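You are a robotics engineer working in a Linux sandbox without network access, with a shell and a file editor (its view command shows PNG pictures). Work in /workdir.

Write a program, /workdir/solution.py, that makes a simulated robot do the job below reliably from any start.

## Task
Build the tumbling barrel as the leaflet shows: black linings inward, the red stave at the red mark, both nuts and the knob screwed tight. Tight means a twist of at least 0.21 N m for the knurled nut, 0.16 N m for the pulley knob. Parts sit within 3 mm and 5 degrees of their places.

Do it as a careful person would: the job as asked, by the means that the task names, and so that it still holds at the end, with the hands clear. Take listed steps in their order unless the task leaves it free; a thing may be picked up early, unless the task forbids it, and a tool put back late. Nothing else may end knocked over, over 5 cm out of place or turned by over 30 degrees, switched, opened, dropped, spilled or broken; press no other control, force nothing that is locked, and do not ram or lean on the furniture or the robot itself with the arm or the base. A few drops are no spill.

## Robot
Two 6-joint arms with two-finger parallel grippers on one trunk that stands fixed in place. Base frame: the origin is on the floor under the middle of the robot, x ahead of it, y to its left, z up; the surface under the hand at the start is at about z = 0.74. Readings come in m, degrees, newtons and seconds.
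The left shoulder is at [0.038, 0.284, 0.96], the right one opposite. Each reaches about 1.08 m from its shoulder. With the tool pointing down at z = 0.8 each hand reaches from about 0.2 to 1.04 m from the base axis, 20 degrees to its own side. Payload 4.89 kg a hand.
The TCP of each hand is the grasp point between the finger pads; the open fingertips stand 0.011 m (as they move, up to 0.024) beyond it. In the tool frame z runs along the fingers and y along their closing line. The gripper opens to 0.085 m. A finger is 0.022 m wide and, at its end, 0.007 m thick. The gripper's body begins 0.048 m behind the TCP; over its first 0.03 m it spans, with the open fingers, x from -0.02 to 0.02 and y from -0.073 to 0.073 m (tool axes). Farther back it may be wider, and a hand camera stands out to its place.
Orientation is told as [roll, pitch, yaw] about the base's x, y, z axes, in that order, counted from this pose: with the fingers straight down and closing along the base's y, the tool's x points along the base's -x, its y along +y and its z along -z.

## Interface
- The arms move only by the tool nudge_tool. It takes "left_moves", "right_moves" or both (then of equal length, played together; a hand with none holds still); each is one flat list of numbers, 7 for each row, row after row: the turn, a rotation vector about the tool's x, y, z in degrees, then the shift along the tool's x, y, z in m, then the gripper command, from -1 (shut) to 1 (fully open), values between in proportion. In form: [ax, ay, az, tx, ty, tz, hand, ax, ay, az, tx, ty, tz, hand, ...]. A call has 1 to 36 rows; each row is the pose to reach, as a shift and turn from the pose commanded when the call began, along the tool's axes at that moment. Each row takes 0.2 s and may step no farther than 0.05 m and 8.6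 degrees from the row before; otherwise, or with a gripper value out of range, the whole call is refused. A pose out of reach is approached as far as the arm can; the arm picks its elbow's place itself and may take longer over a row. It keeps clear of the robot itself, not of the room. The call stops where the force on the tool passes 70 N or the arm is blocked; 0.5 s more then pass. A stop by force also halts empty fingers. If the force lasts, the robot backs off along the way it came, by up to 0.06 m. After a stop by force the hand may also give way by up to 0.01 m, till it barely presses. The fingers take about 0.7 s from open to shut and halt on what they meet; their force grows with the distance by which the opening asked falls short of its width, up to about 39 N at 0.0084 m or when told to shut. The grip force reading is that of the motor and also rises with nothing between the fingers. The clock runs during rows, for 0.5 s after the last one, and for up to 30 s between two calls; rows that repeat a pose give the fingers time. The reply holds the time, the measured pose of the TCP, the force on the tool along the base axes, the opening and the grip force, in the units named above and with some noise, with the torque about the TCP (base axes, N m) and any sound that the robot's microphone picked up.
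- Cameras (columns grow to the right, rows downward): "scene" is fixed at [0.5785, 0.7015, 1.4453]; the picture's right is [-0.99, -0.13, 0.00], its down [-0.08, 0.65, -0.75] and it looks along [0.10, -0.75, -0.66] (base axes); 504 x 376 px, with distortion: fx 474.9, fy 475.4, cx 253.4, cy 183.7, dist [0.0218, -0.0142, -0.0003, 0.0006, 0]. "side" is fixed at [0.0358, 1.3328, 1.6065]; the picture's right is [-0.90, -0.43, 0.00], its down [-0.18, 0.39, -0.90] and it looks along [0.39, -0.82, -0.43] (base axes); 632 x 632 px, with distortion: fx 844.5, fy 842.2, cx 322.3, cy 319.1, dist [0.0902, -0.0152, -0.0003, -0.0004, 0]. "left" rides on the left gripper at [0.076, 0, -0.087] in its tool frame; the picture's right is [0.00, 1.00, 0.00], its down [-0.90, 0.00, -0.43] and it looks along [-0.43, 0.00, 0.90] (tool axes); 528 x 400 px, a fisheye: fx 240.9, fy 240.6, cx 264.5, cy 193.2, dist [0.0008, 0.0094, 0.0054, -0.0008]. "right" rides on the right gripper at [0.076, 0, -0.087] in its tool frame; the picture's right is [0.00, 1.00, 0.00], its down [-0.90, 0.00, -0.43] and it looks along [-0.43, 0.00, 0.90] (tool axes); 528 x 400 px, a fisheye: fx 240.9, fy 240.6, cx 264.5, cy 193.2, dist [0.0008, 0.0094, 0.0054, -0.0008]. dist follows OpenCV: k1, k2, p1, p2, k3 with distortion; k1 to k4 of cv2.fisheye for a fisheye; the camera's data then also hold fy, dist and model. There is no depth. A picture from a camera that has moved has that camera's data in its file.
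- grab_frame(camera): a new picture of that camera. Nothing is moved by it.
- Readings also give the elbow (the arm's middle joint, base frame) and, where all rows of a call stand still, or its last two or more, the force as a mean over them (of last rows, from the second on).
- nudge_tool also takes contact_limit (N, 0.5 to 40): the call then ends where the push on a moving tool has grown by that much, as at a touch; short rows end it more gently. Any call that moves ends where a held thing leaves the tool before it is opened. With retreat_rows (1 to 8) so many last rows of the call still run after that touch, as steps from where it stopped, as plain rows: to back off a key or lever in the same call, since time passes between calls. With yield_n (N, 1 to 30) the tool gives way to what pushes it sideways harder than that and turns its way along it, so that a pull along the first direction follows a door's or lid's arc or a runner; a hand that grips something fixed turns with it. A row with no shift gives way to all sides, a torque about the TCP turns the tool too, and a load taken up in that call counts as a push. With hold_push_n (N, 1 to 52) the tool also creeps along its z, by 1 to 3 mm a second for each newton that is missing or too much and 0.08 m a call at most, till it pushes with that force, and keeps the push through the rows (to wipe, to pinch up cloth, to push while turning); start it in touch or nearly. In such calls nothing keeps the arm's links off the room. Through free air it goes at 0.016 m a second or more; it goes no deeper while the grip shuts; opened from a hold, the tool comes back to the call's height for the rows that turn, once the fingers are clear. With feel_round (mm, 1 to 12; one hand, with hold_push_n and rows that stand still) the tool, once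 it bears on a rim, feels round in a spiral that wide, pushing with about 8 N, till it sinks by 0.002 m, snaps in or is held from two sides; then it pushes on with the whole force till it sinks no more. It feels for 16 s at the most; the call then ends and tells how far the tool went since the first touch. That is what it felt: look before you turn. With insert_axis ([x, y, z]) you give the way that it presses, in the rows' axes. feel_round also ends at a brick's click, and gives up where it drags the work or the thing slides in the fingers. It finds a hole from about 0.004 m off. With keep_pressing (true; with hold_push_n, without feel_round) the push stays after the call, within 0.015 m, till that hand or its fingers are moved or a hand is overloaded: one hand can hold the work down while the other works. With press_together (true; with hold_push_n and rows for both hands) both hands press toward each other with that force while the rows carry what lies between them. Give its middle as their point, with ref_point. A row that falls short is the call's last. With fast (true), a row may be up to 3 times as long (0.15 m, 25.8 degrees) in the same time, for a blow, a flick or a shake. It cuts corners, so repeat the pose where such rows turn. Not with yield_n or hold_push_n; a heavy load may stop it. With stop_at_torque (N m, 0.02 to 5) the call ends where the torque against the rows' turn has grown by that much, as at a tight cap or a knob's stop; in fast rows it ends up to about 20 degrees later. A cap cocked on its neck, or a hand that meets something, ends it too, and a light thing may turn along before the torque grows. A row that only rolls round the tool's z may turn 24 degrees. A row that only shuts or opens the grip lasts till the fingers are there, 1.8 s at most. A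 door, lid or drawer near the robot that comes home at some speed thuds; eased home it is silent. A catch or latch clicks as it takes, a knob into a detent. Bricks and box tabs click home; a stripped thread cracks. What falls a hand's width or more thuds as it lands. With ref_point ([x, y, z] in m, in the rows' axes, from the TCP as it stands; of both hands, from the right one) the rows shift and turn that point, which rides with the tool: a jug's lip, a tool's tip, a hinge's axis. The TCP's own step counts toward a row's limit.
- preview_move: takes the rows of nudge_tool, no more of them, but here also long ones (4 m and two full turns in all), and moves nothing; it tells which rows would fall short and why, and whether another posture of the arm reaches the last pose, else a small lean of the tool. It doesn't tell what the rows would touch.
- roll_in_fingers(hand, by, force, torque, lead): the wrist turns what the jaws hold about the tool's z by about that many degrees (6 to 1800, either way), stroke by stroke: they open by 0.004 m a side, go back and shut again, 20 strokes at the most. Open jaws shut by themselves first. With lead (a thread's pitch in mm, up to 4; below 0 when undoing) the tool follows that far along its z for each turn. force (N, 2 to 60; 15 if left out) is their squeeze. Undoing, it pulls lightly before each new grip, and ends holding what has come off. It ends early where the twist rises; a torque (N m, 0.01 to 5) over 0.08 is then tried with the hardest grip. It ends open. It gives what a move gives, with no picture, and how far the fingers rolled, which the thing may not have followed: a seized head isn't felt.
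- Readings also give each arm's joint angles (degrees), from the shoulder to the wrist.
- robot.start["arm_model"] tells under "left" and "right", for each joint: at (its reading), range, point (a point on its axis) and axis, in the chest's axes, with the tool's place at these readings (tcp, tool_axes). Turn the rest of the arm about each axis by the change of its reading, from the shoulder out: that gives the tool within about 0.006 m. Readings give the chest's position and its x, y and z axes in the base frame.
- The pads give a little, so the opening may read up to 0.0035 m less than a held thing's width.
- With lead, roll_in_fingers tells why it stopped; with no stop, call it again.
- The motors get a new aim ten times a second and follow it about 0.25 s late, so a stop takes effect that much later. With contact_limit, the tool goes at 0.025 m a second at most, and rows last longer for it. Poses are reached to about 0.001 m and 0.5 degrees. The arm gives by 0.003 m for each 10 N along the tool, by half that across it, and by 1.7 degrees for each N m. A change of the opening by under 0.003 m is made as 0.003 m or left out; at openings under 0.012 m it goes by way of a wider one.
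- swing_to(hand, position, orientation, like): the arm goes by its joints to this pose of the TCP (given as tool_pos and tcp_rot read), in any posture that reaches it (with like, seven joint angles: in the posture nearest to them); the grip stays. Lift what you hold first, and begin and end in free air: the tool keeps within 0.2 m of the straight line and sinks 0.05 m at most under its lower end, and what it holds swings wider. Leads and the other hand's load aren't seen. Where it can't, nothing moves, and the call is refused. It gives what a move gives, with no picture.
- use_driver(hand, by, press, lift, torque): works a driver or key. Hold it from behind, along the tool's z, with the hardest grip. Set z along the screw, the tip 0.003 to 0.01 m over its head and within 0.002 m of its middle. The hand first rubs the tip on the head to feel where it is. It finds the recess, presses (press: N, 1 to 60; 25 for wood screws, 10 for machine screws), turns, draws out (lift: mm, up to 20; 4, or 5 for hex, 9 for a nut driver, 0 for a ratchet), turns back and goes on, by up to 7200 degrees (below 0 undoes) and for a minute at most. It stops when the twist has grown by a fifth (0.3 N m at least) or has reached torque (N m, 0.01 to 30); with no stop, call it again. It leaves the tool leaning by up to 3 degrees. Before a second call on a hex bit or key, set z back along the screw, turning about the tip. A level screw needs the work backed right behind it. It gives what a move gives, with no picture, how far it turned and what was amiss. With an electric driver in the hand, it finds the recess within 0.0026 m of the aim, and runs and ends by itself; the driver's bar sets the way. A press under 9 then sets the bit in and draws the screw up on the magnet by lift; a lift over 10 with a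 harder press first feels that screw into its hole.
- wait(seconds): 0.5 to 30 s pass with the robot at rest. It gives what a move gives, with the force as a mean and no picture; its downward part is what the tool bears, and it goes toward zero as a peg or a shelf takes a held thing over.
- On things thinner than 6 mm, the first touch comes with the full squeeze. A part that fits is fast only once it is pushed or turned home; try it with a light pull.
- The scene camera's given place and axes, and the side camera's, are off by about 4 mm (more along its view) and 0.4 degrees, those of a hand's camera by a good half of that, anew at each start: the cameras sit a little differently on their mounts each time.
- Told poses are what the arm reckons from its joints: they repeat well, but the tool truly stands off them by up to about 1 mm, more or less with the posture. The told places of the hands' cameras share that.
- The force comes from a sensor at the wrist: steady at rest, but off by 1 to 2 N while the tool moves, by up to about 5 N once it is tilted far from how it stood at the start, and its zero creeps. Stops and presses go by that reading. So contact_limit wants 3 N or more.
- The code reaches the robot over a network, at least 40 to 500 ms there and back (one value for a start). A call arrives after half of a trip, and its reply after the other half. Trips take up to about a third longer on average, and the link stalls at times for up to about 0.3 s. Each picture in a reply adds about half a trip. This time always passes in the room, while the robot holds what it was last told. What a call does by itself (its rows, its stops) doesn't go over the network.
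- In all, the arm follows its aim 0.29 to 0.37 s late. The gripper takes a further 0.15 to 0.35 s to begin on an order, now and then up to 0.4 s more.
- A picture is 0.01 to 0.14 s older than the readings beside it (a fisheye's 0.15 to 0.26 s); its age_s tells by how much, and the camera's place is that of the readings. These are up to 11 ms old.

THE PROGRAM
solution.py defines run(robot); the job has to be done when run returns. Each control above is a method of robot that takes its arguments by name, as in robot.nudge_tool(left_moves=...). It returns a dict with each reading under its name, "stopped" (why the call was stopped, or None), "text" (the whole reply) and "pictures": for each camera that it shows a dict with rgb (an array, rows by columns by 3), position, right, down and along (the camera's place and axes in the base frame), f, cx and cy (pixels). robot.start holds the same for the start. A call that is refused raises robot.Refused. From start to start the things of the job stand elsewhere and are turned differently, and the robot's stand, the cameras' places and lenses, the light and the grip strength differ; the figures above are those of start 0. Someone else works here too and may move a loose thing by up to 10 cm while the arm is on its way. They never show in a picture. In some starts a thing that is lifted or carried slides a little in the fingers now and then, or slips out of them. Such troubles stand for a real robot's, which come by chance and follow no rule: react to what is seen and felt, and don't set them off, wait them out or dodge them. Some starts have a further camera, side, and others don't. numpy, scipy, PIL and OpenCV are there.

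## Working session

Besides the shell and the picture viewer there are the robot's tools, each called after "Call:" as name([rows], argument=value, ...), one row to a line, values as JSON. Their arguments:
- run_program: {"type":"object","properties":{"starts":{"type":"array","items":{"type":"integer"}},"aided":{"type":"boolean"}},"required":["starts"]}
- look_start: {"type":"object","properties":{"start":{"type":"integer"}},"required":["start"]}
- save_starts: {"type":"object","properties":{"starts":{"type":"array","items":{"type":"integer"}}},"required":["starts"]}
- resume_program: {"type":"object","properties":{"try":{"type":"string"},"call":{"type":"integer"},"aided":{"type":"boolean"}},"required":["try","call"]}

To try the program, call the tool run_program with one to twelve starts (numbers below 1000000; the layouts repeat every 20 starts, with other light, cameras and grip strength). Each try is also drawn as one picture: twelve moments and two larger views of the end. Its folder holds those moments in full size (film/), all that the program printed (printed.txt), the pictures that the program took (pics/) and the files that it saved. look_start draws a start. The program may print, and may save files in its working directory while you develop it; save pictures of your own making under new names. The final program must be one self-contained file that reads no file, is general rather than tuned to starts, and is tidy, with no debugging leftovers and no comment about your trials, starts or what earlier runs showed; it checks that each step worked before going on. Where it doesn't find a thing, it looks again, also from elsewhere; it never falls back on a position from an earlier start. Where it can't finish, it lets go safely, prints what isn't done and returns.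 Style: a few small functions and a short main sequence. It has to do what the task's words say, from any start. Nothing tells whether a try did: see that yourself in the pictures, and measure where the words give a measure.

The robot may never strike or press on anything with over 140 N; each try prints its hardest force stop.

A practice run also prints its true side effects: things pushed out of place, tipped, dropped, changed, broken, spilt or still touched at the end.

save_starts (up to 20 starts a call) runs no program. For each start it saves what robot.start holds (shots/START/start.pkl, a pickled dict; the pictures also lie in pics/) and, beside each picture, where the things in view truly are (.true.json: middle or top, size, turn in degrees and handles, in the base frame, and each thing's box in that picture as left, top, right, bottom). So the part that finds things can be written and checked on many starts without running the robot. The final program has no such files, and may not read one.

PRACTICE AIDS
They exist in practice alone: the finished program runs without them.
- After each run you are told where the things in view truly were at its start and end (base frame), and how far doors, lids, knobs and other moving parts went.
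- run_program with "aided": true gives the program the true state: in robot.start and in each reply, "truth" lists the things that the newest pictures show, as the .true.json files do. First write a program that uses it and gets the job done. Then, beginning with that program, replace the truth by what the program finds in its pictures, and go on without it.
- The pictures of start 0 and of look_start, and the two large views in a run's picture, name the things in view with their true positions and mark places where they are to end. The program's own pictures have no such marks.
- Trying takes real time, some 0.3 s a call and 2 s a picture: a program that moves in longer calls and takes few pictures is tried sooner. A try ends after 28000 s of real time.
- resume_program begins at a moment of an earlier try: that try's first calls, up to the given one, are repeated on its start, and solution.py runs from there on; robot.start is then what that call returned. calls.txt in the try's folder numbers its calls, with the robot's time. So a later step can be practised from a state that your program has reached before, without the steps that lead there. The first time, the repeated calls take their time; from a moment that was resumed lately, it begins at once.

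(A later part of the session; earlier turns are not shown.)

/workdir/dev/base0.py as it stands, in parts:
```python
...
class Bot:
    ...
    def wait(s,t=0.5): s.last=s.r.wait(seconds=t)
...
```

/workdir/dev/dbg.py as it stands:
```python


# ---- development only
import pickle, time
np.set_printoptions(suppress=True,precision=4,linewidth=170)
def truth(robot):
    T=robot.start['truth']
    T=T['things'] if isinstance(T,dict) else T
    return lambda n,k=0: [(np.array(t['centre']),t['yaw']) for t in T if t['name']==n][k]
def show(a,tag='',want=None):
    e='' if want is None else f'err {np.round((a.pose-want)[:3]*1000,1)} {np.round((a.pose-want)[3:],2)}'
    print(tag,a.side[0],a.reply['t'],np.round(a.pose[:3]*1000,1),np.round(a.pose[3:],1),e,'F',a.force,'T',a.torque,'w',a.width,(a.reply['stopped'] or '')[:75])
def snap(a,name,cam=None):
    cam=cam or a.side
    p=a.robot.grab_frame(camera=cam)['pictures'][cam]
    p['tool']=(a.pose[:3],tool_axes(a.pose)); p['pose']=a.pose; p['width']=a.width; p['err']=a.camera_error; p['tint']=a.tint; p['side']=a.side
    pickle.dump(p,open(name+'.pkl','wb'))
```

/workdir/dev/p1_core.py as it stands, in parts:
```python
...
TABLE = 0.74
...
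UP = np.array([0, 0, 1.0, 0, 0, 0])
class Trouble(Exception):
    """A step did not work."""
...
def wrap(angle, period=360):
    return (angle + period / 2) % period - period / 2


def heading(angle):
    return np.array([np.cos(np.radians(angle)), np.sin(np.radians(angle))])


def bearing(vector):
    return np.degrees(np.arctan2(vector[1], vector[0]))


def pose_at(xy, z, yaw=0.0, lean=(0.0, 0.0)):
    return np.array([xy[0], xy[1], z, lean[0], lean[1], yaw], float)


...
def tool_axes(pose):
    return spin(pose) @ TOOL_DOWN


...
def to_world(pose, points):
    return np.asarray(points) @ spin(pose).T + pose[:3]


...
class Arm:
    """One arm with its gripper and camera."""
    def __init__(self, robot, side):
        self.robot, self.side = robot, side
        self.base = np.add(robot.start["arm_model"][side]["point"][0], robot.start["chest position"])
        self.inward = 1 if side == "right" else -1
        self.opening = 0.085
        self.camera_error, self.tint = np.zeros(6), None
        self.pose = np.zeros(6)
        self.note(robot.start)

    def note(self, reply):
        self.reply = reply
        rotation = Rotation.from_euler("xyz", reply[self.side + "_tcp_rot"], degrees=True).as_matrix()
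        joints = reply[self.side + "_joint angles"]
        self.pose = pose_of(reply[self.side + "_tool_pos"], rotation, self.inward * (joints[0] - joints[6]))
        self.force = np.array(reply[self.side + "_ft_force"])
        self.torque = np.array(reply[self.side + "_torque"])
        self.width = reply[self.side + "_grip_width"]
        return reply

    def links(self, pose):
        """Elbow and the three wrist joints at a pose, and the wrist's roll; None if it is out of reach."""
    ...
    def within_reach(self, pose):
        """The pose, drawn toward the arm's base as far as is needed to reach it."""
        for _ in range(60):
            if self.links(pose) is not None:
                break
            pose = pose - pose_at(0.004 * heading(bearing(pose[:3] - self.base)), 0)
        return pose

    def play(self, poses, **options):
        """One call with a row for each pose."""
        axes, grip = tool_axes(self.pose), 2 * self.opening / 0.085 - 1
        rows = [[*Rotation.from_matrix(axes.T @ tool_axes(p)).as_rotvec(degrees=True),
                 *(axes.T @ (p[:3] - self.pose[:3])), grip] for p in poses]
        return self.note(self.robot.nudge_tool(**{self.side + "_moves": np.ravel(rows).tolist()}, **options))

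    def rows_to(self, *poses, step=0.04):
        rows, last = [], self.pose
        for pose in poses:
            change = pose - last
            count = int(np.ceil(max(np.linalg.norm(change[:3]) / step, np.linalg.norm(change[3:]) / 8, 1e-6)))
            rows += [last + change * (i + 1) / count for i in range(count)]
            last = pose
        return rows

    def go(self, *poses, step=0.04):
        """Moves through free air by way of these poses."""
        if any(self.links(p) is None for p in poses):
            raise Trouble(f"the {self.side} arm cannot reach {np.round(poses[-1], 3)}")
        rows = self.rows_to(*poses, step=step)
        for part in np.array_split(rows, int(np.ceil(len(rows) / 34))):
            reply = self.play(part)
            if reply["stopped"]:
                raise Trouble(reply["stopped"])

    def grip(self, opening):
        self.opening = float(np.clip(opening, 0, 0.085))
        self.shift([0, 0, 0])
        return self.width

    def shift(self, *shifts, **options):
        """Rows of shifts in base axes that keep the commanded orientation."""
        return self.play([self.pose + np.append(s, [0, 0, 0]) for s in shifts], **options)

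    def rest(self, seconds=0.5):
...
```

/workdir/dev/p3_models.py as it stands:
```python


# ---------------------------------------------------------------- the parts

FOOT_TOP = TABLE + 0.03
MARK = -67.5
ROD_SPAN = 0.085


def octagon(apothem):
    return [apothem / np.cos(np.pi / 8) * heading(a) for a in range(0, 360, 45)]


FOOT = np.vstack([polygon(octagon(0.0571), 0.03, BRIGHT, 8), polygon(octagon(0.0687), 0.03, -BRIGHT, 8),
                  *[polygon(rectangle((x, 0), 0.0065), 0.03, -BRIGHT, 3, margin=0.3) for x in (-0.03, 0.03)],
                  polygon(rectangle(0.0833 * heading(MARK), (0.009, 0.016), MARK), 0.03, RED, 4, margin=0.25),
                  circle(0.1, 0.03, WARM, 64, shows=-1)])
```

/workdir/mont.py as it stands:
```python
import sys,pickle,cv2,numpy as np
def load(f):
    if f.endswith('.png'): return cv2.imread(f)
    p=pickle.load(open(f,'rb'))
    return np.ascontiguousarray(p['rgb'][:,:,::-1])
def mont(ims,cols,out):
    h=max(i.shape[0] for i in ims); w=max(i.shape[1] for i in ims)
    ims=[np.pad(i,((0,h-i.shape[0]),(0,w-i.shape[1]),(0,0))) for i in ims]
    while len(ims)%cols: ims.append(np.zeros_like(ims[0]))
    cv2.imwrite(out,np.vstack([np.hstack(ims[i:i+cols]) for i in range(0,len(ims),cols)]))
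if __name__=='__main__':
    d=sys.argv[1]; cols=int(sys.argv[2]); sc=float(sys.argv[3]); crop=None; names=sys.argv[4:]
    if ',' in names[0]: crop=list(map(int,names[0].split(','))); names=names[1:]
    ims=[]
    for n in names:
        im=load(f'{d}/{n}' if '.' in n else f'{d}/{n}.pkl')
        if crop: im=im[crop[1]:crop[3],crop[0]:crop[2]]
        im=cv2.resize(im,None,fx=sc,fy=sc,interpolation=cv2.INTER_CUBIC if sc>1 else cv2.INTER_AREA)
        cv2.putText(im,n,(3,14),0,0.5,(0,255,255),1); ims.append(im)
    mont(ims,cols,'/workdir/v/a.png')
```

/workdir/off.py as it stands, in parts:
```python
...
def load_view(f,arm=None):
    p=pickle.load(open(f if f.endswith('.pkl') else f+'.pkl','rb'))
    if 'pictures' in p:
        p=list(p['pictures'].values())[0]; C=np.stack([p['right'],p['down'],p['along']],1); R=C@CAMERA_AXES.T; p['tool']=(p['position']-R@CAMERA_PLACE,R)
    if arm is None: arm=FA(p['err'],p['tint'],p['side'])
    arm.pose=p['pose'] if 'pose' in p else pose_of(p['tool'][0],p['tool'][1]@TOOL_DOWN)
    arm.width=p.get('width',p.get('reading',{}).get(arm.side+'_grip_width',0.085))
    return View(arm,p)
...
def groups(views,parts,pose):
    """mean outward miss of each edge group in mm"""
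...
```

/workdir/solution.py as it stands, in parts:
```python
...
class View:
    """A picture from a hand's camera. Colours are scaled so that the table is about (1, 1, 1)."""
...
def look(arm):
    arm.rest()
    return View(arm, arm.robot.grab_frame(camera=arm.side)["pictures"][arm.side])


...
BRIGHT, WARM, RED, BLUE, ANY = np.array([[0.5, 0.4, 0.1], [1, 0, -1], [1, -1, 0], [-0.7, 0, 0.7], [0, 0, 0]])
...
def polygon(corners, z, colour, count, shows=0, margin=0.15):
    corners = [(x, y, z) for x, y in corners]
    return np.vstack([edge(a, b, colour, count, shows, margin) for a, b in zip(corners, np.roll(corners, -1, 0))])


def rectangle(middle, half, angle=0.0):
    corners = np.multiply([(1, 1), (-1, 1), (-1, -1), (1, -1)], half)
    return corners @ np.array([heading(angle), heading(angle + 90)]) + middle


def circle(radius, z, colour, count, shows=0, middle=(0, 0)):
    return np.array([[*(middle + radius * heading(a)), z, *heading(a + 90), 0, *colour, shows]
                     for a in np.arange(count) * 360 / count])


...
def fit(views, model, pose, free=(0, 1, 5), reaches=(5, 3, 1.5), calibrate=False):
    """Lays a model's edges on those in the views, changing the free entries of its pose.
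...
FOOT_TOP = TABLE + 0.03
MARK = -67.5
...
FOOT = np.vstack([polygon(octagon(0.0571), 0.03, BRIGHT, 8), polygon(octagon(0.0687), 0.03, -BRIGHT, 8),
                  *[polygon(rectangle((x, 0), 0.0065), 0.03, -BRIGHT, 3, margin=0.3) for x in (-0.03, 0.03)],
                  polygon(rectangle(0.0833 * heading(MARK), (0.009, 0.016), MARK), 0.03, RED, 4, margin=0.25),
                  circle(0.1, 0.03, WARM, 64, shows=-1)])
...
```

View /workdir/v/b.png

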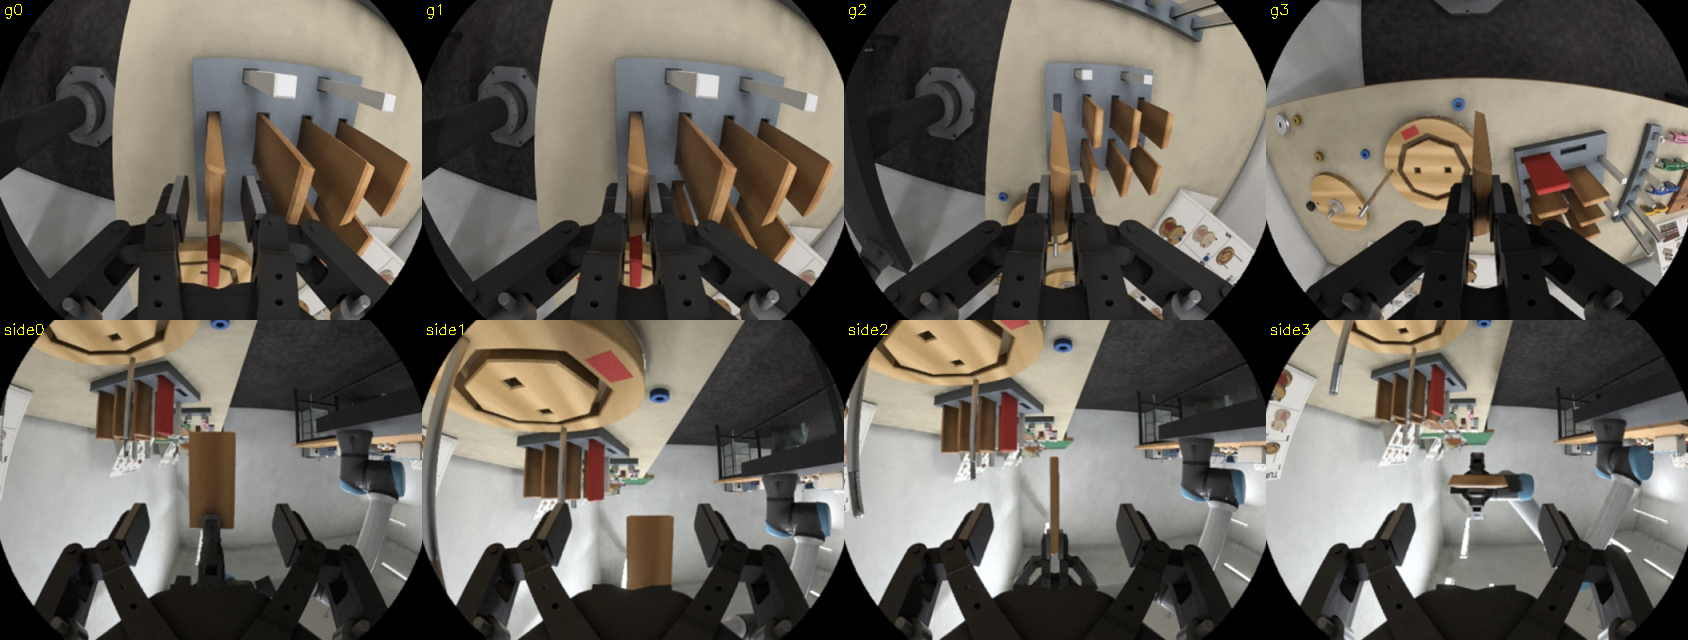

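View /workdir/v/a.png

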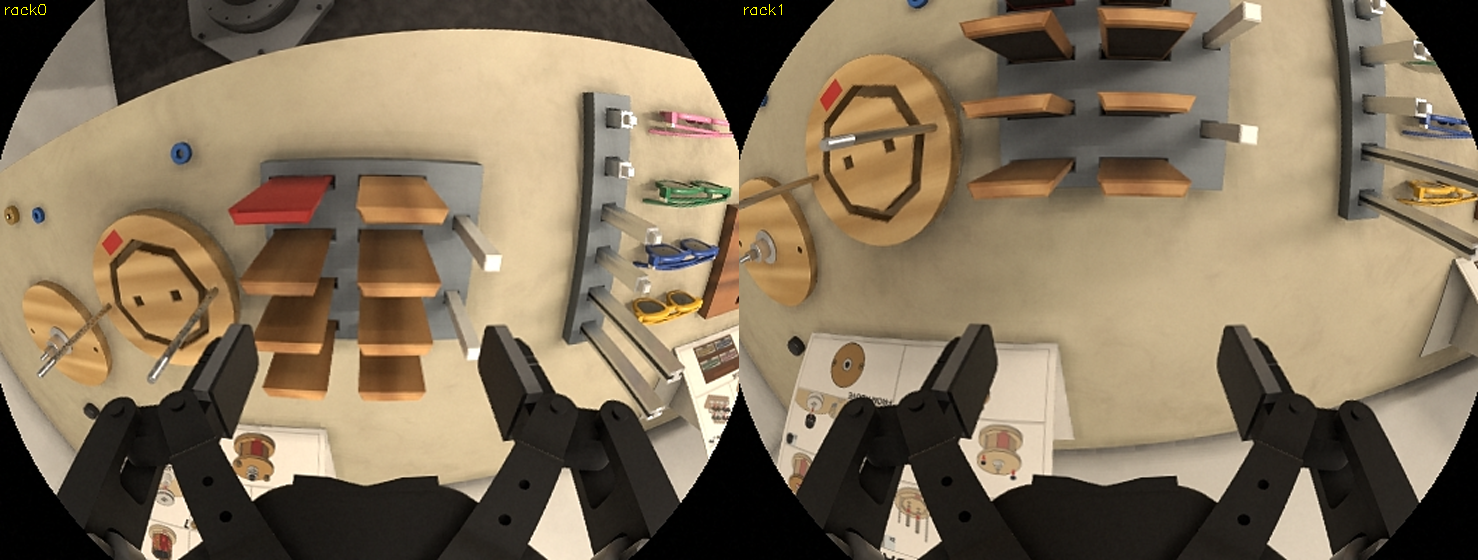

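```bash
cd /workdir && cat runs/008_start0/printed.txt 2>/dev/null | head -12 | cut -c1-260; grep -l ax0 runs/*/printed.txt; grep -h -A12 '^ax0' runs/*/printed.txt | cut -c1-200; python3 - <<'E'
import pickle
s=pickle.load(open('shots/0/start.pkl','rb'))
print(s['arm_model']['left']['range'],s['arm_model']['right']['range']); print(s.keys())
E
head -5 runs/007_start0/calls.txt | cut -c1-200
```

```text
ax0 0.2 0.2 0.2 0.2 0.2 1.5 1.4 1.4 1.4 1.4 2.5 2.4 2.4 2.4 2.4 2.4 1.5 1.5 1.5 1.5 1.5 0.2
ax1 0.1 0.1 0.1 0.1 1.1 1.0 1.0 1.0 1.0 2.0 2.0 2.0 2.0 2.0 2.0 2.0 2.0 0.7 0.8 0.8 0.8 0.8
ax2 0.0 0.0 0.8 0.7 0.8 0.8 0.7 1.9 1.8 1.8 1.9 1.8 2.9 2.8 1.8 1.9 1.9 1.8 1.8 0.8 0.9 0.9
rot0 0.0 0.0 0.0 0.0 0.5 0.5 0.5 0.5 0.5 1.0 1.0 1.0 1.0 1.0 1.0 1.0 1.0 1.0 0.5 0.5 0.5 0.5
rot2 0.0 0.0 0.0 0.5 0.5 0.5 0.5 0.5 1.0 1.0 1.0 1.0 1.0 1.0 1.0 1.0 1.0 1.0 0.5 0.5 0.5 0.5
far 81 l t 121.7 err [-0.2  0.1  0.3] [0.701, 0.0451, 0.9227] [0.0, 0.2, 80.9] F [0.4, -0.6, 0.1] T [0.09, 0.06, 0.0] w 0.0851 0.1 
 same l t 122.8 err [ 0.  -0.2  0.2] [0.7012, 0.0448, 0.9226] [0.0, 0.1, 80.8] F [-0.2, -0.5, 0.2] T [0.08, -0.03, -0.01] w 0.0851 0.1 
 near l t 123.8 err [-0.1 -0.3 -0.3] [0.7011, 0.0447, 0.9181] [0.1, 0.1, 80.8] F [-0.1, -0.5, 0.2] T [0.08, 0.0, 0.0] w 0.0851 0.1 
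 near l t 125.3 err [-0.1 -0.3 -0. ] [0.7011, 0.0447, 0.9144] [0.0, 0.1, 80.8] F [0.0, -0.2, -0.1] T [0.03, 0.02, 0.01] w 0.0851 0.0 
far -16 l t 128.7 err [-0.1  0.2 -0.3] [0.6811, -0.0075, 0.9905] [-0.2, -0.2, -16.0] F [-0.1, -0.4, -0.8] T [0.08, 0.0, -0.02] w 0.0851 0.0 
 same l t 129.8 err [-0.1  0.3 -0.3] [0.6811, -0.0074, 0.9905] [-0.2, -0.2, -15.9] F [0.1, -0.6, -0.8] T [0.1, 0.04, -0.03] w 0.0851 0.1 
 near l t 130.8 err [-0.2  0.2  0.2] [0.681, -0.0075, 0.987] [-0.2, -0.2, -15.9] F [0.2, -0.7, 0.1] T [0.13, 0.05, -0.01] w 0.0851 0.0 
runs/008_start0/printed.txt
ax0 0.2 0.2 0.2 0.2 0.2 1.5 1.4 1.4 1.4 1.4 2.5 2.4 2.4 2.4 2.4 2.4 1.5 1.5 1.5 1.5 1.5 0.2
ax1 0.1 0.1 0.1 0.1 1.1 1.0 1.0 1.0 1.0 2.0 2.0 2.0 2.0 2.0 2.0 2.0 2.0 0.7 0.8 0.8 0.8 0.8
ax2 0.0 0.0 0.8 0.7 0.8 0.8 0.7 1.9 1.8 1.8 1.9 1.8 2.9 2.8 1.8 1.9 1.9 1.8 1.8 0.8 0.9 0.9
rot0 0.0 0.0 0.0 0.0 0.5 0.5 0.5 0.5 0.5 1.0 1.0 1.0 1.0 1.0 1.0 1.0 1.0 1.0 0.5 0.5 0.5 0.5
rot2 0.0 0.0 0.0 0.5 0.5 0.5 0.5 0.5 1.0 1.0 1.0 1.0 1.0 1.0 1.0 1.0 1.0 1.0 0.5 0.5 0.5 0.5
far 81 l t 121.7 err [-0.2  0.1  0.3] [0.701, 0.0451, 0.9227] [0.0, 0.2, 80.9] F [0.4, -0.6, 0.1] T [0.09, 0.06, 0.0] w 0.0851 0.1 
 same l t 122.8 err [ 0.  -0.2  0.2] [0.7012, 0.0448, 0.9226] [0.0, 0.1, 80.8] F [-0.2, -0.5, 0.2] T [0.08, -0.03, -0.01] w 0.0851 0.1 
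 near l t 123.8 err [-0.1 -0.3 -0.3] [0.7011, 0.0447, 0.9181] [0.1, 0.1, 80.8] F [-0.1, -0.5, 0.2] T [0.08, 0.0, 0.0] w 0.0851 0.1 
 near l t 125.3 err [-0.1 -0.3 -0. ] [0.7011, 0.0447, 0.9144] [0.0, 0.1, 80.8] F [0.0, -0.2, -0.1] T [0.03, 0.02, 0.01] w 0.0851 0.0 
far -16 l t 128.7 err [-0.1  0.2 -0.3] [0.6811, -0.0075, 0.9905] [-0.2, -0.2, -16.0] F [-0.1, -0.4, -0.8] T [0.08, 0.0, -0.02] w 0.0851 0.0 
 same l t 129.8 err [-0.1  0.3 -0.3] [0.6811, -0.0074, 0.9905] [-0.2, -0.2, -15.9] F [0.1, -0.6, -0.8] T [0.1, 0.04, -0.03] w 0.0851 0.1 
 near l t 130.8 err [-0.2  0.2  0.2] [0.681, -0.0075, 0.987] [-0.2, -0.2, -15.9] F [0.2, -0.7, 0.1] T [0.13, 0.05, -0.01] w 0.0851 0.0 
 near l t 132.3 err [-0.1  0.1 -0.1] [0.6811, -0.0076, 0.9827] [-0.2, -0.2, -15.8] F [0.2, -0.2, 0.1] T [0.06, 0.03, -0.01] w 0.0851 0.0 
[[-170.0, 170.0], [-95.0, 112.0], [0.0, 0.0], [2.0, 164.0], [-66.0, 273.0], [-170.0, 170.0], [-175.0, 175.0]] [[-170.0, 170.0], [-95.0, 112.0], [0.0, 0.0], [2.0, 164.0], [-66.0, 273.0], [-170.0, 170.0], [-175.0, 175.0]]
dict_keys(['stopped', 'text', 't', 'left_tool_pos', 'left_tcp_rot', 'left_ft_force', 'left_torque', 'left_grip_width', 'left_gripper_force', 'left_joint angles', 'left_elbow', 'right_tool_pos', 'right_tcp_rot', 'right_ft_force', 'right_torque', 'right_grip_width', 'right_gripper_force', 'right_joint angles', 'right_elbow', 'chest position', 'chest axes', 'pictures', 'arm_model'])
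1 1.6 s nudge_tool
2 3.4 s nudge_tool
3 5.2 s nudge_tool
4 6.3 s nudge_tool
5 8.6 s nudge_tool
```

```bash
cd /workdir && python3 - <<'E'
import re
s=open('dev/p1_core.py').read()
s=s.replace('''        self.pose = np.zeros(6)
        self.note(robot.start)

    def note(self, reply):
        self.reply = reply
''','''        self.note(robot.start)

    def note(self, reply, aim=None):
        """Takes in the readings. The aim is the pose last commanded; where unknown, the measured one."""
        self.reply = reply
''')
s=s.replace('''        self.width = reply[self.side + "_grip_width"]
        return reply
''','''        self.width = reply[self.side + "_grip_width"]
        self.aim = self.pose if aim is None or reply["stopped"] else aim
        return reply
''')
a=s.index('    def play(self')
s=s[:a]+'''    def play(self, poses, **options):
        """One call with a row for each pose."""
        axes, grip = tool_axes(self.aim), 2 * self.opening / 0.085 - 1
        rows = [[*Rotation.from_matrix(axes.T @ tool_axes(p)).as_rotvec(degrees=True),
                 *(axes.T @ (p[:3] - self.aim[:3])), grip] for p in poses]
        reply = self.robot.nudge_tool(**{self.side + "_moves": np.ravel(rows).tolist()}, **options)
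        return self.note(reply, None if "hold_push_n" in options else poses[-1])

    def rows_to(self, *poses, step=0.04):
        rows, last = [], self.aim
        for pose in poses:
            change = pose - last
            count = int(np.ceil(max(np.linalg.norm(change[:3]) / step, np.linalg.norm(change[3:]) / 8, 1e-6)))
            rows += [last + change * (i + 1) / count for i in range(count)]
            last = pose
        return rows

    def go(self, *poses, step=0.04):
        """Moves through free air by way of these poses."""
        if any(self.links(p) is None for p in poses):
            raise Trouble(f"the {self.side} arm cannot reach {np.round(poses[-1], 3)}")
        rows = self.rows_to(*poses, step=step)
        for part in np.array_split(rows, int(np.ceil(len(rows) / 34))):
            reply = self.play(part)
            if reply["stopped"]:
                raise Trouble(reply["stopped"])

    def grip(self, opening):
        self.opening = float(np.clip(opening, 0, 0.085))
        self.play([self.aim])
        return self.width

    def rest(self, seconds=0.5):
        return self.note(self.robot.wait(seconds=seconds), self.aim)
'''
open('dev/p1_core.py','w').write(s)
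E
cat > dev/e5.py <<'E'
def calib(a,F):
    th=bearing(F[:3]-a.base); vs=[]
    for k,(dy,z,off) in enumerate([(-85,0.94,0.03),(0,0.94,0.04),(0,1.02,-0.06),(85,0.94,0.03)]):
        a.go(a.within_reach(pose_at(F[:2]+off*heading(th+dy),z,th+dy))); vs.append(look(a))
    p,m=fit(vs,FOOT,F,reaches=(14,9,5,3,1.5,1.5),calibrate=True); print('calib',p,m,a.camera_error); return p
def run(robot):
    L,R=Arm(robot,'left'),Arm(robot,'right'); c=truth(robot)
    for a in (L,R): View(a,robot.start['pictures'][a.side])
    R.go(pose_at((0.35,-0.35),1.06))
    f,y=c('barrel foot'); F=calib(L,pose_at(f,TABLE,y))
    T=robot.start['truth']; T=T['things'] if isinstance(T,dict) else T
    S=[t for t in T if 'stave' in t['name']]; C=np.mean([t['centre'][:2] for t in S],0)+(F[:2]-f[:2]); n=S[0]['yaw']-90
    at=lambda u,v: C+u*heading(n)+v*heading(n+90)
    for k,(u,sx) in enumerate([(-0.04,-0.03),(0.04,0.03)]):
        p=pose_at(at(u,0.105),0.856,n-90); L.opening=0.034
        L.go(L.aim*[1,1,0,1,1,1]+1.0*UP,p+0.14*UP,p+0.04*UP); L.rest(); snap(L,f'bpre{k}')
        L.go(p,step=0.02); L.grip(0); L.rest(); snap(L,f'bin{k}'); L.go(p+0.03*UP,step=0.01); L.go(p+0.18*UP); L.rest(); snap(L,f'bup{k}'); show(L,'up')
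        yaw=-20+wrap(F[5]+20,180); q=pose_at(to_world(F,[sx,0,0]),FOOT_TOP+0.11,yaw)
        L.go(q+0.155*UP,q+0.004*UP); L.rest(); snap(L,f'bover{k}'); show(L,'over',q+0.004*UP)
        L.play(L.rows_to(q-0.025*UP,step=0.001),contact_limit=5); show(L,'down',q)
        L.rest(); show(L,'rest',q); snap(L,f'bdown{k}')
        L.grip(0.03); show(L,'open',q); w=L.aim+0.05*UP; L.go(w); show(L,'back',w); snap(L,f'bdone{k}')
    spots=sorted([(u,v) for u in (-.075,-.025,.025,.075) for v in (-.04,.04)])
    for k,(u,v) in enumerate(spots):
        a=F[5]+MARK+45*k; th=bearing(F[:3]-L.base)
        s=1 if abs(wrap(a+90-th))<=90 else -1; yaw=th+wrap(a+180-90*s-th)
        p=pose_at(at(u,v),0.868,n-90*s); L.opening=0.034
        L.go(L.aim*[1,1,0,1,1,1]+0.96*UP,p+0.09*UP,p+0.04*UP); L.rest(); snap(L,f'spre{k}')
        L.go(p,step=0.02); L.grip(0); L.rest(); snap(L,f'sin{k}'); L.go(p+0.03*UP,step=0.01); L.go(p+0.172*UP); L.rest(); snap(L,f'sup{k}')
        q=pose_at(F[:2]+0.0629*heading(a),FOOT_TOP+0.122,yaw); out=pose_at(0.004*heading(a),0)
        L.go(q+out+0.148*UP,q+out+0.004*UP); L.go(q+0.004*UP); L.rest(); snap(L,f'sover{k}'); show(L,f'{k} over',q+0.004*UP)
        L.play(L.rows_to(q-0.02*UP,step=0.001),contact_limit=5); show(L,'  down',q)
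        L.rest(); snap(L,f'sdown{k}')
        L.grip(0.022); w=L.aim+0.05*UP; L.go(w); L.rest(); show(L,'  back',w); snap(L,f'sdone{k}')
    L.go(L.aim+0.05*UP,pose_at(F[:2]+(0.076,0),1.0)); L.rest(); snap(L,'all')
E
cat dev/p[0-9]_*.py dev/dbg.py dev/e5.py > solution.py
```

```text
(no output)
```

Call:
run_program(starts=[11], aided=true)

```text
start 11: the program ran to its end; ended at 330 s after 232 calls; force stops 0; side effects: none; picture: runs/010_start11/film.png
truly, at the start (base frame, m): barrel foot middle [0.616, 0.016, 0.824], turned -88.0 degrees; barrel stave middle [0.533, 0.294, 0.806], turned 82.0 degrees; barrel stave middle [0.583, 0.287, 0.806], turned 82.0 degrees; barrel stave middle [0.632, 0.28, 0.806], turned 82.0 degrees; barrel stave middle [0.682, 0.273, 0.806], turned 82.0 degrees; red hatch stave middle [0.522, 0.214, 0.806], turned 82.0 degrees; barrel stave middle [0.572, 0.207, 0.806], turned 82.0 degrees; barrel stave middle [0.621, 0.2, 0.806], turned 82.0 degrees; barrel stave middle [0.671, 0.193, 0.806], turned 82.0 degrees; lifter bar middle [0.577, 0.353, 0.8], turned -98.0 degrees; lifter bar middle [0.656, 0.342, 0.8], turned -98.0 degrees; barrel top plate middle [0.677, -0.25, 0.776], turned 77.0 degrees; nylon spacer middle [0.47, 0.092, 0.744], turned 33.0 degrees; nylon spacer middle [0.481, -0.18, 0.744], turned -82.0 degrees; belt pulley middle [0.501, -0.433, 0.748], turned -118.0 degrees; knurled nut middle [0.464, -0.251, 0.746], turned -58.0 degrees
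truly, at the end (base frame, m): barrel foot middle [0.616, 0.016, 0.824], turned -88.0 degrees; barrel stave middle [0.593, -0.043, 0.812], turned 159.0 degrees; barrel stave middle [0.675, -0.005, 0.812], turned -110.0 degrees; barrel stave middle [0.638, 0.075, 0.812], turned -21.0 degrees; barrel stave middle [0.557, 0.038, 0.812], turned 70.0 degrees; red hatch stave middle [0.559, -0.01, 0.812], turned 114.0 degrees; barrel stave middle [0.642, -0.041, 0.812], turned -156.0 degrees; barrel stave middle [0.673, 0.042, 0.812], turned -66.0 degrees; barrel stave middle [0.59, 0.073, 0.812], turned 24.0 degrees; lifter bar middle [0.615, 0.047, 0.806], turned -89.0 degrees; lifter bar middle [0.616, -0.014, 0.806], turned -88.0 degrees; barrel top plate middle [0.677, -0.25, 0.776], turned 77.0 degrees; nylon spacer middle [0.47, 0.092, 0.744], turned 33.0 degrees; nylon spacer middle [0.481, -0.18, 0.744], turned -82.0 degrees; belt pulley middle [0.501, -0.433, 0.748], turned -118.0 degrees; knurled nut middle [0.464, -0.251, 0.746], turned -58.0 degrees
-0.22] F [ 0.2 -0.8 -0.5] T [0.11 0.01 0.  ] w 0.01 
  down l 156.5 [640.8 -41.1 873.8] [-0.2 -0.1 24.2] err [ -0.2  -0.7 -18.2] [-0.18 -0.08 -0.22] F [ 0.3 -0.2  2.5] T [0.04 0.07 0.01] w 0.01 
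  back l 161.4 [640.6 -40.9 922.2] [-0.2 -0.1 24.2] err [-0.4 -0.5  0.2] [-0.18 -0.08 -0.22] F [0.4 0.2 0.6] T [-0.05  0.05 -0.01] w 0.022 
3 over l 183.6 [674.   -6.4 896.4] [  -0.1    0.  -110.4] err [ 0.1 -1.2  0.4] [-0.09  0.03  0.18] F [0.4 0.  0.3] T [0.   0.06 0.  ] w 0.01 
  down l 189.5 [674.   -5.6 873.8] [   0.     0.  -110.4] err [  0.1  -0.4 -18.2] [0.   0.   0.18] F [-0.5  0.2  5.1] T [0.01 0.06 0.  ] w 0.01 
  back l 194.9 [673.7  -5.8 922.1] [   0.     0.  -110.4] err [-0.2 -0.6  0.1] [0.   0.   0.18] F [ 0.2 -0.6  0.8] T [ 0.07  0.03 -0.01] w 0.022 
4 over l 219.1 [672.1  42.4 896.1] [ -0.    0.1 -65.3] err [-0.2 -0.5  0.1] [-0.04  0.09  0.28] F [ 0.4  0.3 -0.1] T [-0.04  0.07  0.  ] w 0.01 
  down l 225.1 [672.4  42.4 873.6] [  0.1   0.  -65.3] err [  0.1  -0.5 -18.4] [0.09 0.04 0.28] F [ 0.  -0.3  4.3] T [0.08 0.07 0.01] w 0.01 
  back l 230.1 [671.9  42.6 921.9] [  0.1   0.  -65.8] err [-0.4 -0.3 -0.1] [ 0.09  0.04 -0.22] F [0.4 0.1 0.4] T [-0.03  0.05 -0.01] w 0.022 
5 over l 251.7 [636.7  75.5 896. ] [ -0.2  -0.  -20.3] err [-0.4 -0.3  0. ] [-0.22 -0.02  0.28] F [ 0.4 -0.4 -0.3] T [0.04 0.06 0.  ] w 0.01 
  down l 257.7 [637.3  75.5 873.4] [ -0.1   0.  -20.3] err [  0.2  -0.3 -18.6] [-0.09  0.03  0.28] F [0.4 0.1 4.1] T [0.08 0.13 0.  ] w 0.01 
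  back l 262.6 [637.4  75.5 921.6] [ -0.1   0.  -20.8] err [ 0.3 -0.3 -0.4] [-0.09  0.04 -0.22] F [ 0.2 -0.1 -0.5] T [ 0.02  0.03 -0.01] w 0.022 
6 over l 282.1 [588.6  74.  895.7] [-0.  -0.1 24.4] err [-0.4 -0.2 -0.3] [-0.05 -0.13 -0.02] F [-0.4 -0.3  0.6] T [ 0.04 -0.07  0.01] w 0.01 
  down l 288.0 [589.2  74.1 874.1] [-0.1 -0.  24.4] err [  0.2  -0.1 -17.9] [-0.09 -0.04 -0.02] F [-0.1 -0.1  5.2] T [ 0.07  0.1  -0.01] w 0.01 
  back l 293.7 [588.8  73.9 921.9] [-0.1 -0.  24.4] err [-0.2 -0.3 -0.1] [-0.09 -0.04 -0.02] F [ 0.4 -0.1  0.1] T [ 0.    0.05 -0.01] w 0.022 
7 over l 313.6 [556.2  38.6 896.1] [  -0.    -0.3 -110.5] err [ 0.1 -0.4  0.1] [-0.01 -0.32  0.08] F [ 0.2 -0.8  0.5] T [0.11 0.03 0.01] w 0.01 
  down l 319.5 [555.9  38.8 873.9] [   0.    -0.2 -110.5] err [ -0.2  -0.2 -18.1] [ 0.02 -0.22  0.08] F [ 0.1 -0.3  3.1] T [0.09 0.06 0.01] w 0.01 
  back l 324.5 [555.6  38.9 922.3] [  -0.1   -0.3 -110.4] err [-0.5 -0.1  0.3] [-0.1  -0.28  0.18] F [ 0.4 -0.4 -0.3] T [ 0.05  0.04 -0.02] w 0.022
```

```bash
cd /workdir && head -12 runs/010_start11/printed.txt | cut -c1-180; python3 mont.py runs/010_start11 4 0.8 bpre0 bup0 bover0 bdone1 sover6 sover7 sdone7 all
```

```text
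calib [  0.615    0.0169   0.74     0.       0.     -88.0807] 0.9309967141292442 [ 0.0011  0.0005  0.0003  0.0204 -0.2191 -0.3511]
up l 34.8 [ 576.1  353.9 1036.1] [  0.    0.  -98.1]  F [-0.2  0.6 -0.4] T [-0.11 -0.03 -0.01] w 0.012 
over l 39.2 [614.2  47.2 884.6] [  0.1   0.  -87.9] err [0.2 0.3 0.6] [0.1  0.   0.18] F [ 0.3 -0.3  0. ] T [0.03 0.05 0.01] w 0.012 
down l 42.2 [614.2  47.3 877.6] [  0.1   0.  -87.9] err [ 0.2  0.4 -2.4] [0.1  0.   0.18] F [-0.3 -0.6  0.9] T [ 0.13 -0.05  0.  ] w 0.012 stopped in row 11 (left hand): the force 
rest l 43.3 [614.2  47.2 877.6] [  0.1   0.  -87.9] err [ 0.2  0.3 -2.4] [0.1  0.   0.18] F [-0.4 -0.5  0.6] T [ 0.14 -0.05  0.01] w 0.012 
open l 45.0 [614.2  47.2 877.6] [  0.1   0.  -87.9] err [ 0.2  0.3 -2.4] [0.1  0.   0.18] F [-0.4 -1.   0.4] T [ 0.13 -0.06  0.01] w 0.0296 
back l 46.2 [614.2  47.2 927.9] [  0.1  -0.1 -87.9] err [ 0.  -0.1  0.3] [ 0.  -0.1 -0. ] F [-0.5  0.1 -0.3] T [-0.04 -0.06 -0.01] w 0.0296 
up l 59.5 [ 656.1  343.  1035.5] [ -0.2   0.  -98.1]  F [0.3 0.  0.1] T [-0.01  0.05 -0.01] w 0.012 
over l 64.1 [615.8 -13.3 884.2] [ -0.1  -0.  -88.2] err [-0.2 -0.2  0.2] [-0.1  -0.   -0.12] F [ 0.1 -0.3 -0.1] T [0.02 0.03 0.  ] w 0.012 
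down l 67.3 [616.3 -12.7 876.5] [  0.    0.  -88.2] err [ 0.3  0.4 -3.5] [ 0.    0.   -0.12] F [-0.5  0.   0.3] T [ 0.11 -0.04  0.01] w 0.012 stopped in row 12 (left hand): the for
rest l 68.5 [616.3 -12.8 876.6] [  0.    0.  -88.2] err [ 0.3  0.3 -3.4] [ 0.    0.   -0.12] F [-0.5 -0.1 -0.2] T [ 0.14 -0.04  0.  ] w 0.012 
open l 70.2 [616.3 -12.8 876.6] [  0.    0.  -88.2] err [ 0.3  0.3 -3.4] [ 0.    0.   -0.12] F [-0.2 -0.5 -0.4] T [ 0.07 -0.02  0.  ] w 0.0296 
```

View /workdir/v/a.png

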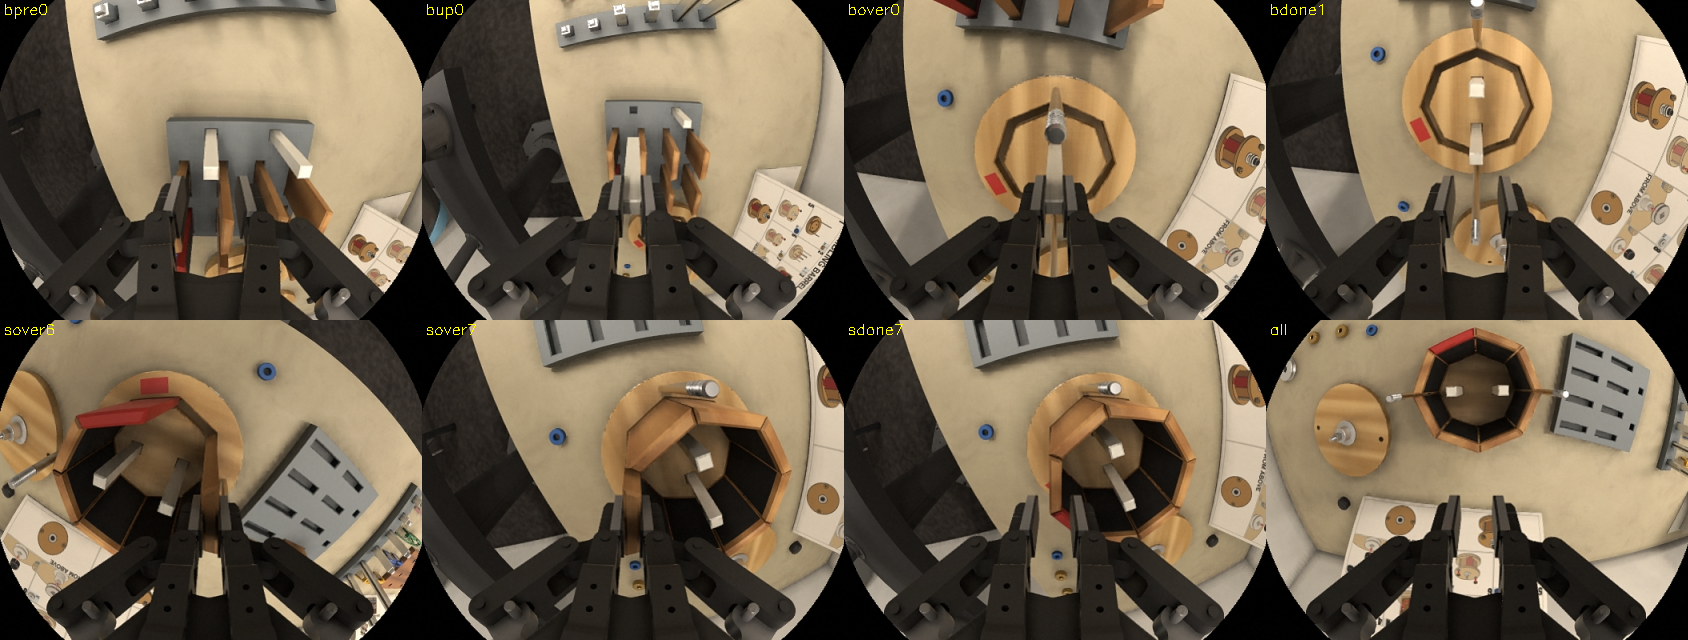

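```bash
cd /workdir && ls runs/004_start0 runs/003_start0 | tr '\n' ' '; cat f4.py | head -60; python3 mont.py runs/004_start0 4 0.8 plate0 plate1 plate2 plate3 hub0 hub1 hub2 hub3
```

```text
runs/003_start0: calls.txt film film.png foot.pkl foot2.pkl knob.pkl leaf.pkl leaf2.pkl nut.pkl pics plate.pkl plate2.pkl printed.txt pulley.pkl rack.pkl rack2.pkl solution.py spacer.pkl  runs/004_start0: calls.txt film film.png footL0.pkl footL1.pkl footL10.pkl footL11.pkl footL2.pkl footL3.pkl footL4.pkl footL5.pkl footL6.pkl footL7.pkl footL8.pkl footL9.pkl footR0.pkl footR1.pkl footR2.pkl footR3.pkl footR4.pkl hub0.pkl hub1.pkl hub2.pkl hub3.pkl pics plate0.pkl plate1.pkl plate2.pkl plate3.pkl plate4.pkl printed.txt rack0.pkl rack1.pkl rack2.pkl rack3.pkl rack4.pkl rack5.pkl solution.py under0.pkl under1.pkl from off import *
L,R=pickle.load(open('cal0.pkl','rb'))
ims=[]
for f,a in (('runs/004_start0/footL0',L),('runs/004_start0/footR3',R),('runs/004_start0/hub0',R),('runs/003_start0/foot2',L)):
    v=load_view(f,a); w=a.width if 'foot2' not in f else 0
    print(w)
    v.clear[:]=True; t=fingertip(w)
    pts=np.array([[x,s*y,z] for s in (1,-1) for x in (.011,-.011) for y in (w/2,w/2+.007) for z in (t,t-.0375)])
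    uv=v.project(pts@tool_axes(v.pose).T+v.pose[:3])
    im=(255*(v.lens['rgb'][:,:,::-1]/255.)**0.6).astype(np.uint8)
    c=uv[:8].mean(0).astype(int); lo=c-[40,50]
    im=cv2.resize(im[lo[1]:lo[1]+100,lo[0]:lo[0]+80],None,fx=5,fy=5,interpolation=cv2.INTER_CUBIC)
    for q in uv: cv2.circle(im,tuple(((q-lo+.5)*5).astype(int)),2,(0,255,0),-1)
    ims.append(im)
mont(ims,4,'v/a.png')
```

View /workdir/v/a.png

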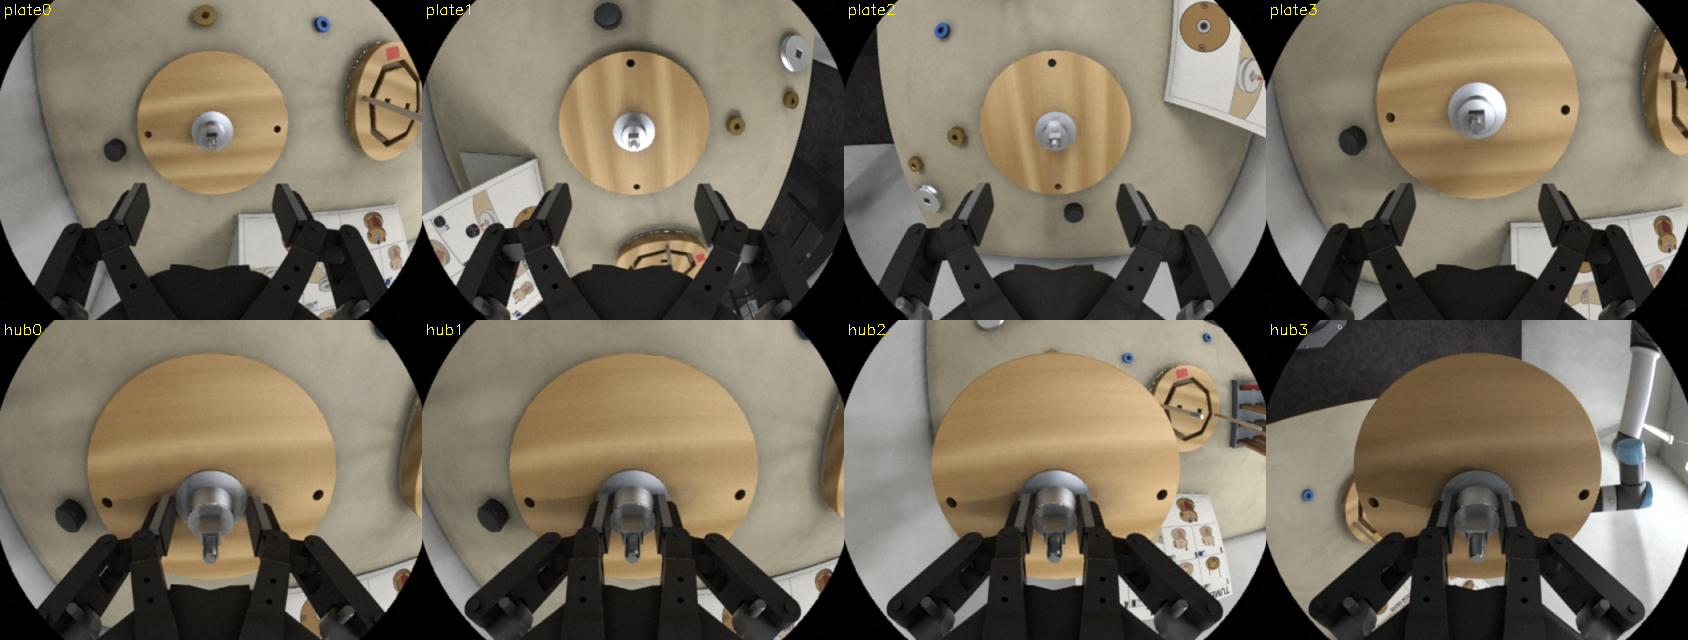

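```bash
cd /workdir && cat >> dev/p3_models.py <<'E'


def disc(radius, height, colour, count):
    """The outline of an upright cylinder."""
    return np.vstack([circle(radius, height, colour, count, shows=-1), circle(radius, 0, colour, count, shows=1)])


PLATE = np.vstack([circle(0.1, 0.018, WARM, 64, shows=-1), circle(0.025, 0.018, -WARM, 24, shows=1),
                   *[circle(0.00465, 0.018, -BRIGHT, 16, middle=(x, 0)) for x in (-ROD_SPAN, ROD_SPAN)]])
SPACER = disc(0.0104, 0.009, BLUE, 32)
NUT = disc(0.0133, 0.013, ANY, 32)
PULLEY = np.vstack([disc(0.0275, 0.016, ANY, 32), polygon(rectangle((0, 0), 0.0065), 0.016, -BRIGHT, 5, margin=0.25)])
KNOB = disc(0.015, 0.02, -BRIGHT, 32)
E
cat >> dev/dbg.py <<'E'
import os,glob
def checkpoint(name,robot,**state):
    arms={k:v for k,v in state.items() if isinstance(v,Arm)}
    t=max(a.reply['t'] for a in arms.values())
    for a in arms.values(): a.robot=None
    pickle.dump({k:(('arm',v.__dict__) if isinstance(v,Arm) else v) for k,v in state.items()},open(f'state_{name}.pkl','wb'))
    for a in arms.values(): a.robot=robot
    print('checkpoint',name,t)
def restore(path,robot):
    st=pickle.load(open('/workdir/runs/'+path,'rb'))
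    for k,v in st.items():
        if isinstance(v,tuple) and v[0]=='arm':
            a=Arm.__new__(Arm); a.__dict__.update(v[1]); a.robot=robot; st[k]=a
    return st
E
python3 - <<'E'
s=open('dev/e5.py').read()
s=s.replace("    R.go(pose_at((0.35,-0.35),1.06))\n    f,y=c('barrel foot'); F=","    f,y=c('barrel foot'); L.go(pose_at((0.35,0.45),1.06)); FR=calib(R,pose_at(f,TABLE,y))\n    R.go(R.aim+0.1*UP,pose_at((0.35,-0.35),1.06))\n    F=")
import re
s=re.sub(r"L\.rest\(\); snap\(L,f'(bpre|bin|bup|sin|sup|spre|sover|sdown)\{k\}'\)(; )?","",s)
s=s.replace("L.play(L.rows_to(q-0.025*UP,step=0.001),contact_limit=5); show(L,'down',q)","L.go(q-0.003*UP,step=0.002); L.rest(); show(L,'in',q); L.go(q-0.018*UP,step=0.003); show(L,'down',q)")
s=s.replace("L.play(L.rows_to(q-0.02*UP,step=0.001),contact_limit=5); show(L,'  down',q)","L.go(q-0.018*UP,step=0.004)")
s=s.replace("; show(L,'  back',w); snap(L,f'sdone{k}')","").replace("; show(L,f'{k} over',q+0.004*UP)","").replace("show(L,f'{k} over',q+0.004*UP)","")
s=s.replace("snap(L,'all')","L.go(pose_at((0.35,0.45),1.06)); checkpoint('staves',robot,L=L,R=R,F=FR,T=T)")
s='\n'.join(l.rstrip().rstrip(';') for l in s.split('\n') if l.strip())+'\n'
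open('dev/e6.py','w').write(s)
E
tail -22 dev/e6.py; cat dev/p[0-9]_*.py dev/dbg.py dev/e6.py > solution.py
cat > f7.py <<'E'
from off import *
L,R=pickle.load(open('cal0.pkl','rb'))
vs=[load_view(f'runs/004_start0/plate{k}',R) for k in range(4)]
p,m=fit(vs,PLATE,pose_at((0.841,-0.343),TABLE,88),reaches=(12,8,5,3,1.5)); print(p,m)
print(groups(vs,[PLATE[:64],PLATE[64:88],PLATE[88:104],PLATE[104:]],p))
print(fit(vs,PLATE,p,free=range(6)))
for k in (0,1,2):
    v=load_view(f'runs/004_start0/hub{k}',R); g=p.copy(); g[2]+=v.pose[2]-0.785
    q,m=fit([v],PLATE,g,free=range(6)); print(v.pose,(q-g)*[1000,1000,1000,1,1,1],m,groups([v],[PLATE[:64],PLATE[64:88],PLATE[88:104],PLATE[104:]],q))
E
python3 f7.py
```

```text
    at=lambda u,v: C+u*heading(n)+v*heading(n+90)
    for k,(u,sx) in enumerate([(-0.04,-0.03),(0.04,0.03)]):
        p=pose_at(at(u,0.105),0.856,n-90); L.opening=0.034
        L.go(L.aim*[1,1,0,1,1,1]+1.0*UP,p+0.14*UP,p+0.04*UP)
        L.go(p,step=0.02); L.grip(0); L.go(p+0.03*UP,step=0.01); L.go(p+0.18*UP); show(L,'up')
        yaw=-20+wrap(F[5]+20,180); q=pose_at(to_world(F,[sx,0,0]),FOOT_TOP+0.11,yaw)
        L.go(q+0.155*UP,q+0.004*UP); L.rest(); snap(L,f'bover{k}'); show(L,'over',q+0.004*UP)
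        L.go(q-0.003*UP,step=0.002); L.rest(); show(L,'in',q); L.go(q-0.018*UP,step=0.003); show(L,'down',q)
        L.rest(); show(L,'rest',q); snap(L,f'bdown{k}')
        L.grip(0.03); show(L,'open',q); w=L.aim+0.05*UP; L.go(w); show(L,'back',w); snap(L,f'bdone{k}')
    spots=sorted([(u,v) for u in (-.075,-.025,.025,.075) for v in (-.04,.04)])
    for k,(u,v) in enumerate(spots):
        a=F[5]+MARK+45*k; th=bearing(F[:3]-L.base)
        s=1 if abs(wrap(a+90-th))<=90 else -1; yaw=th+wrap(a+180-90*s-th)
        p=pose_at(at(u,v),0.868,n-90*s); L.opening=0.034
        L.go(L.aim*[1,1,0,1,1,1]+0.96*UP,p+0.09*UP,p+0.04*UP)
        L.go(p,step=0.02); L.grip(0); L.go(p+0.03*UP,step=0.01); L.go(p+0.172*UP)
        q=pose_at(F[:2]+0.0629*heading(a),FOOT_TOP+0.122,yaw); out=pose_at(0.004*heading(a),0)
        L.go(q+out+0.148*UP,q+out+0.004*UP); L.go(q+0.004*UP)
        L.go(q-0.018*UP,step=0.004)
        L.grip(0.022); w=L.aim+0.05*UP; L.go(w); L.rest()
    L.go(L.aim+0.05*UP,pose_at(F[:2]+(0.076,0),1.0)); L.rest(); L.go(pose_at((0.35,0.45),1.06)); checkpoint('staves',robot,L=L,R=R,F=FR,T=T)
[ 0.8407 -0.3427  0.74    0.      0.     92.5558] 0.9230769230769231
0.05±0.19(c0.08) 0.60±0.28(c0.17) -0.07±0.39(c0.25) 0.05±0.18(c0.38)
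(array([ 0.8406, -0.3427,  0.7402, -0.0692,  0.0682, 92.5383]), np.float64(0.9254807692307693))
[ 0.8409 -0.3428  0.7851  0.      0.      0.    ] [ 0.0046 -0.5027  0.6602  0.0204 -0.7993 -0.2495] 0.935064935064935 -0.05±0.13(c0.09) 0.04±0.27(c0.15) 0.03±0.05(c0.24) 0.06±0.09(c0.42)
[ 0.8409 -0.3429  0.7855  0.      0.      0.    ] [-0.0309 -0.6008  0.3831  0.1983 -0.9778 -0.1336] 0.8974358974358975 -0.08±0.14(c0.09) 0.04±0.30(c0.16) 0.12±0.06(c0.24) 0.12±0.05(c0.42)
[ 0.8409 -0.3428  1.0496  0.      0.      0.    ] [ 0.0084 -0.5016  0.3529  0.2417 -0.9382 -0.0947] 0.8205128205128205 -0.08±0.28(c0.09) 0.03±0.28(c0.14) 0.09±0.11(c0.20) 0.09±0.06(c0.38)
```

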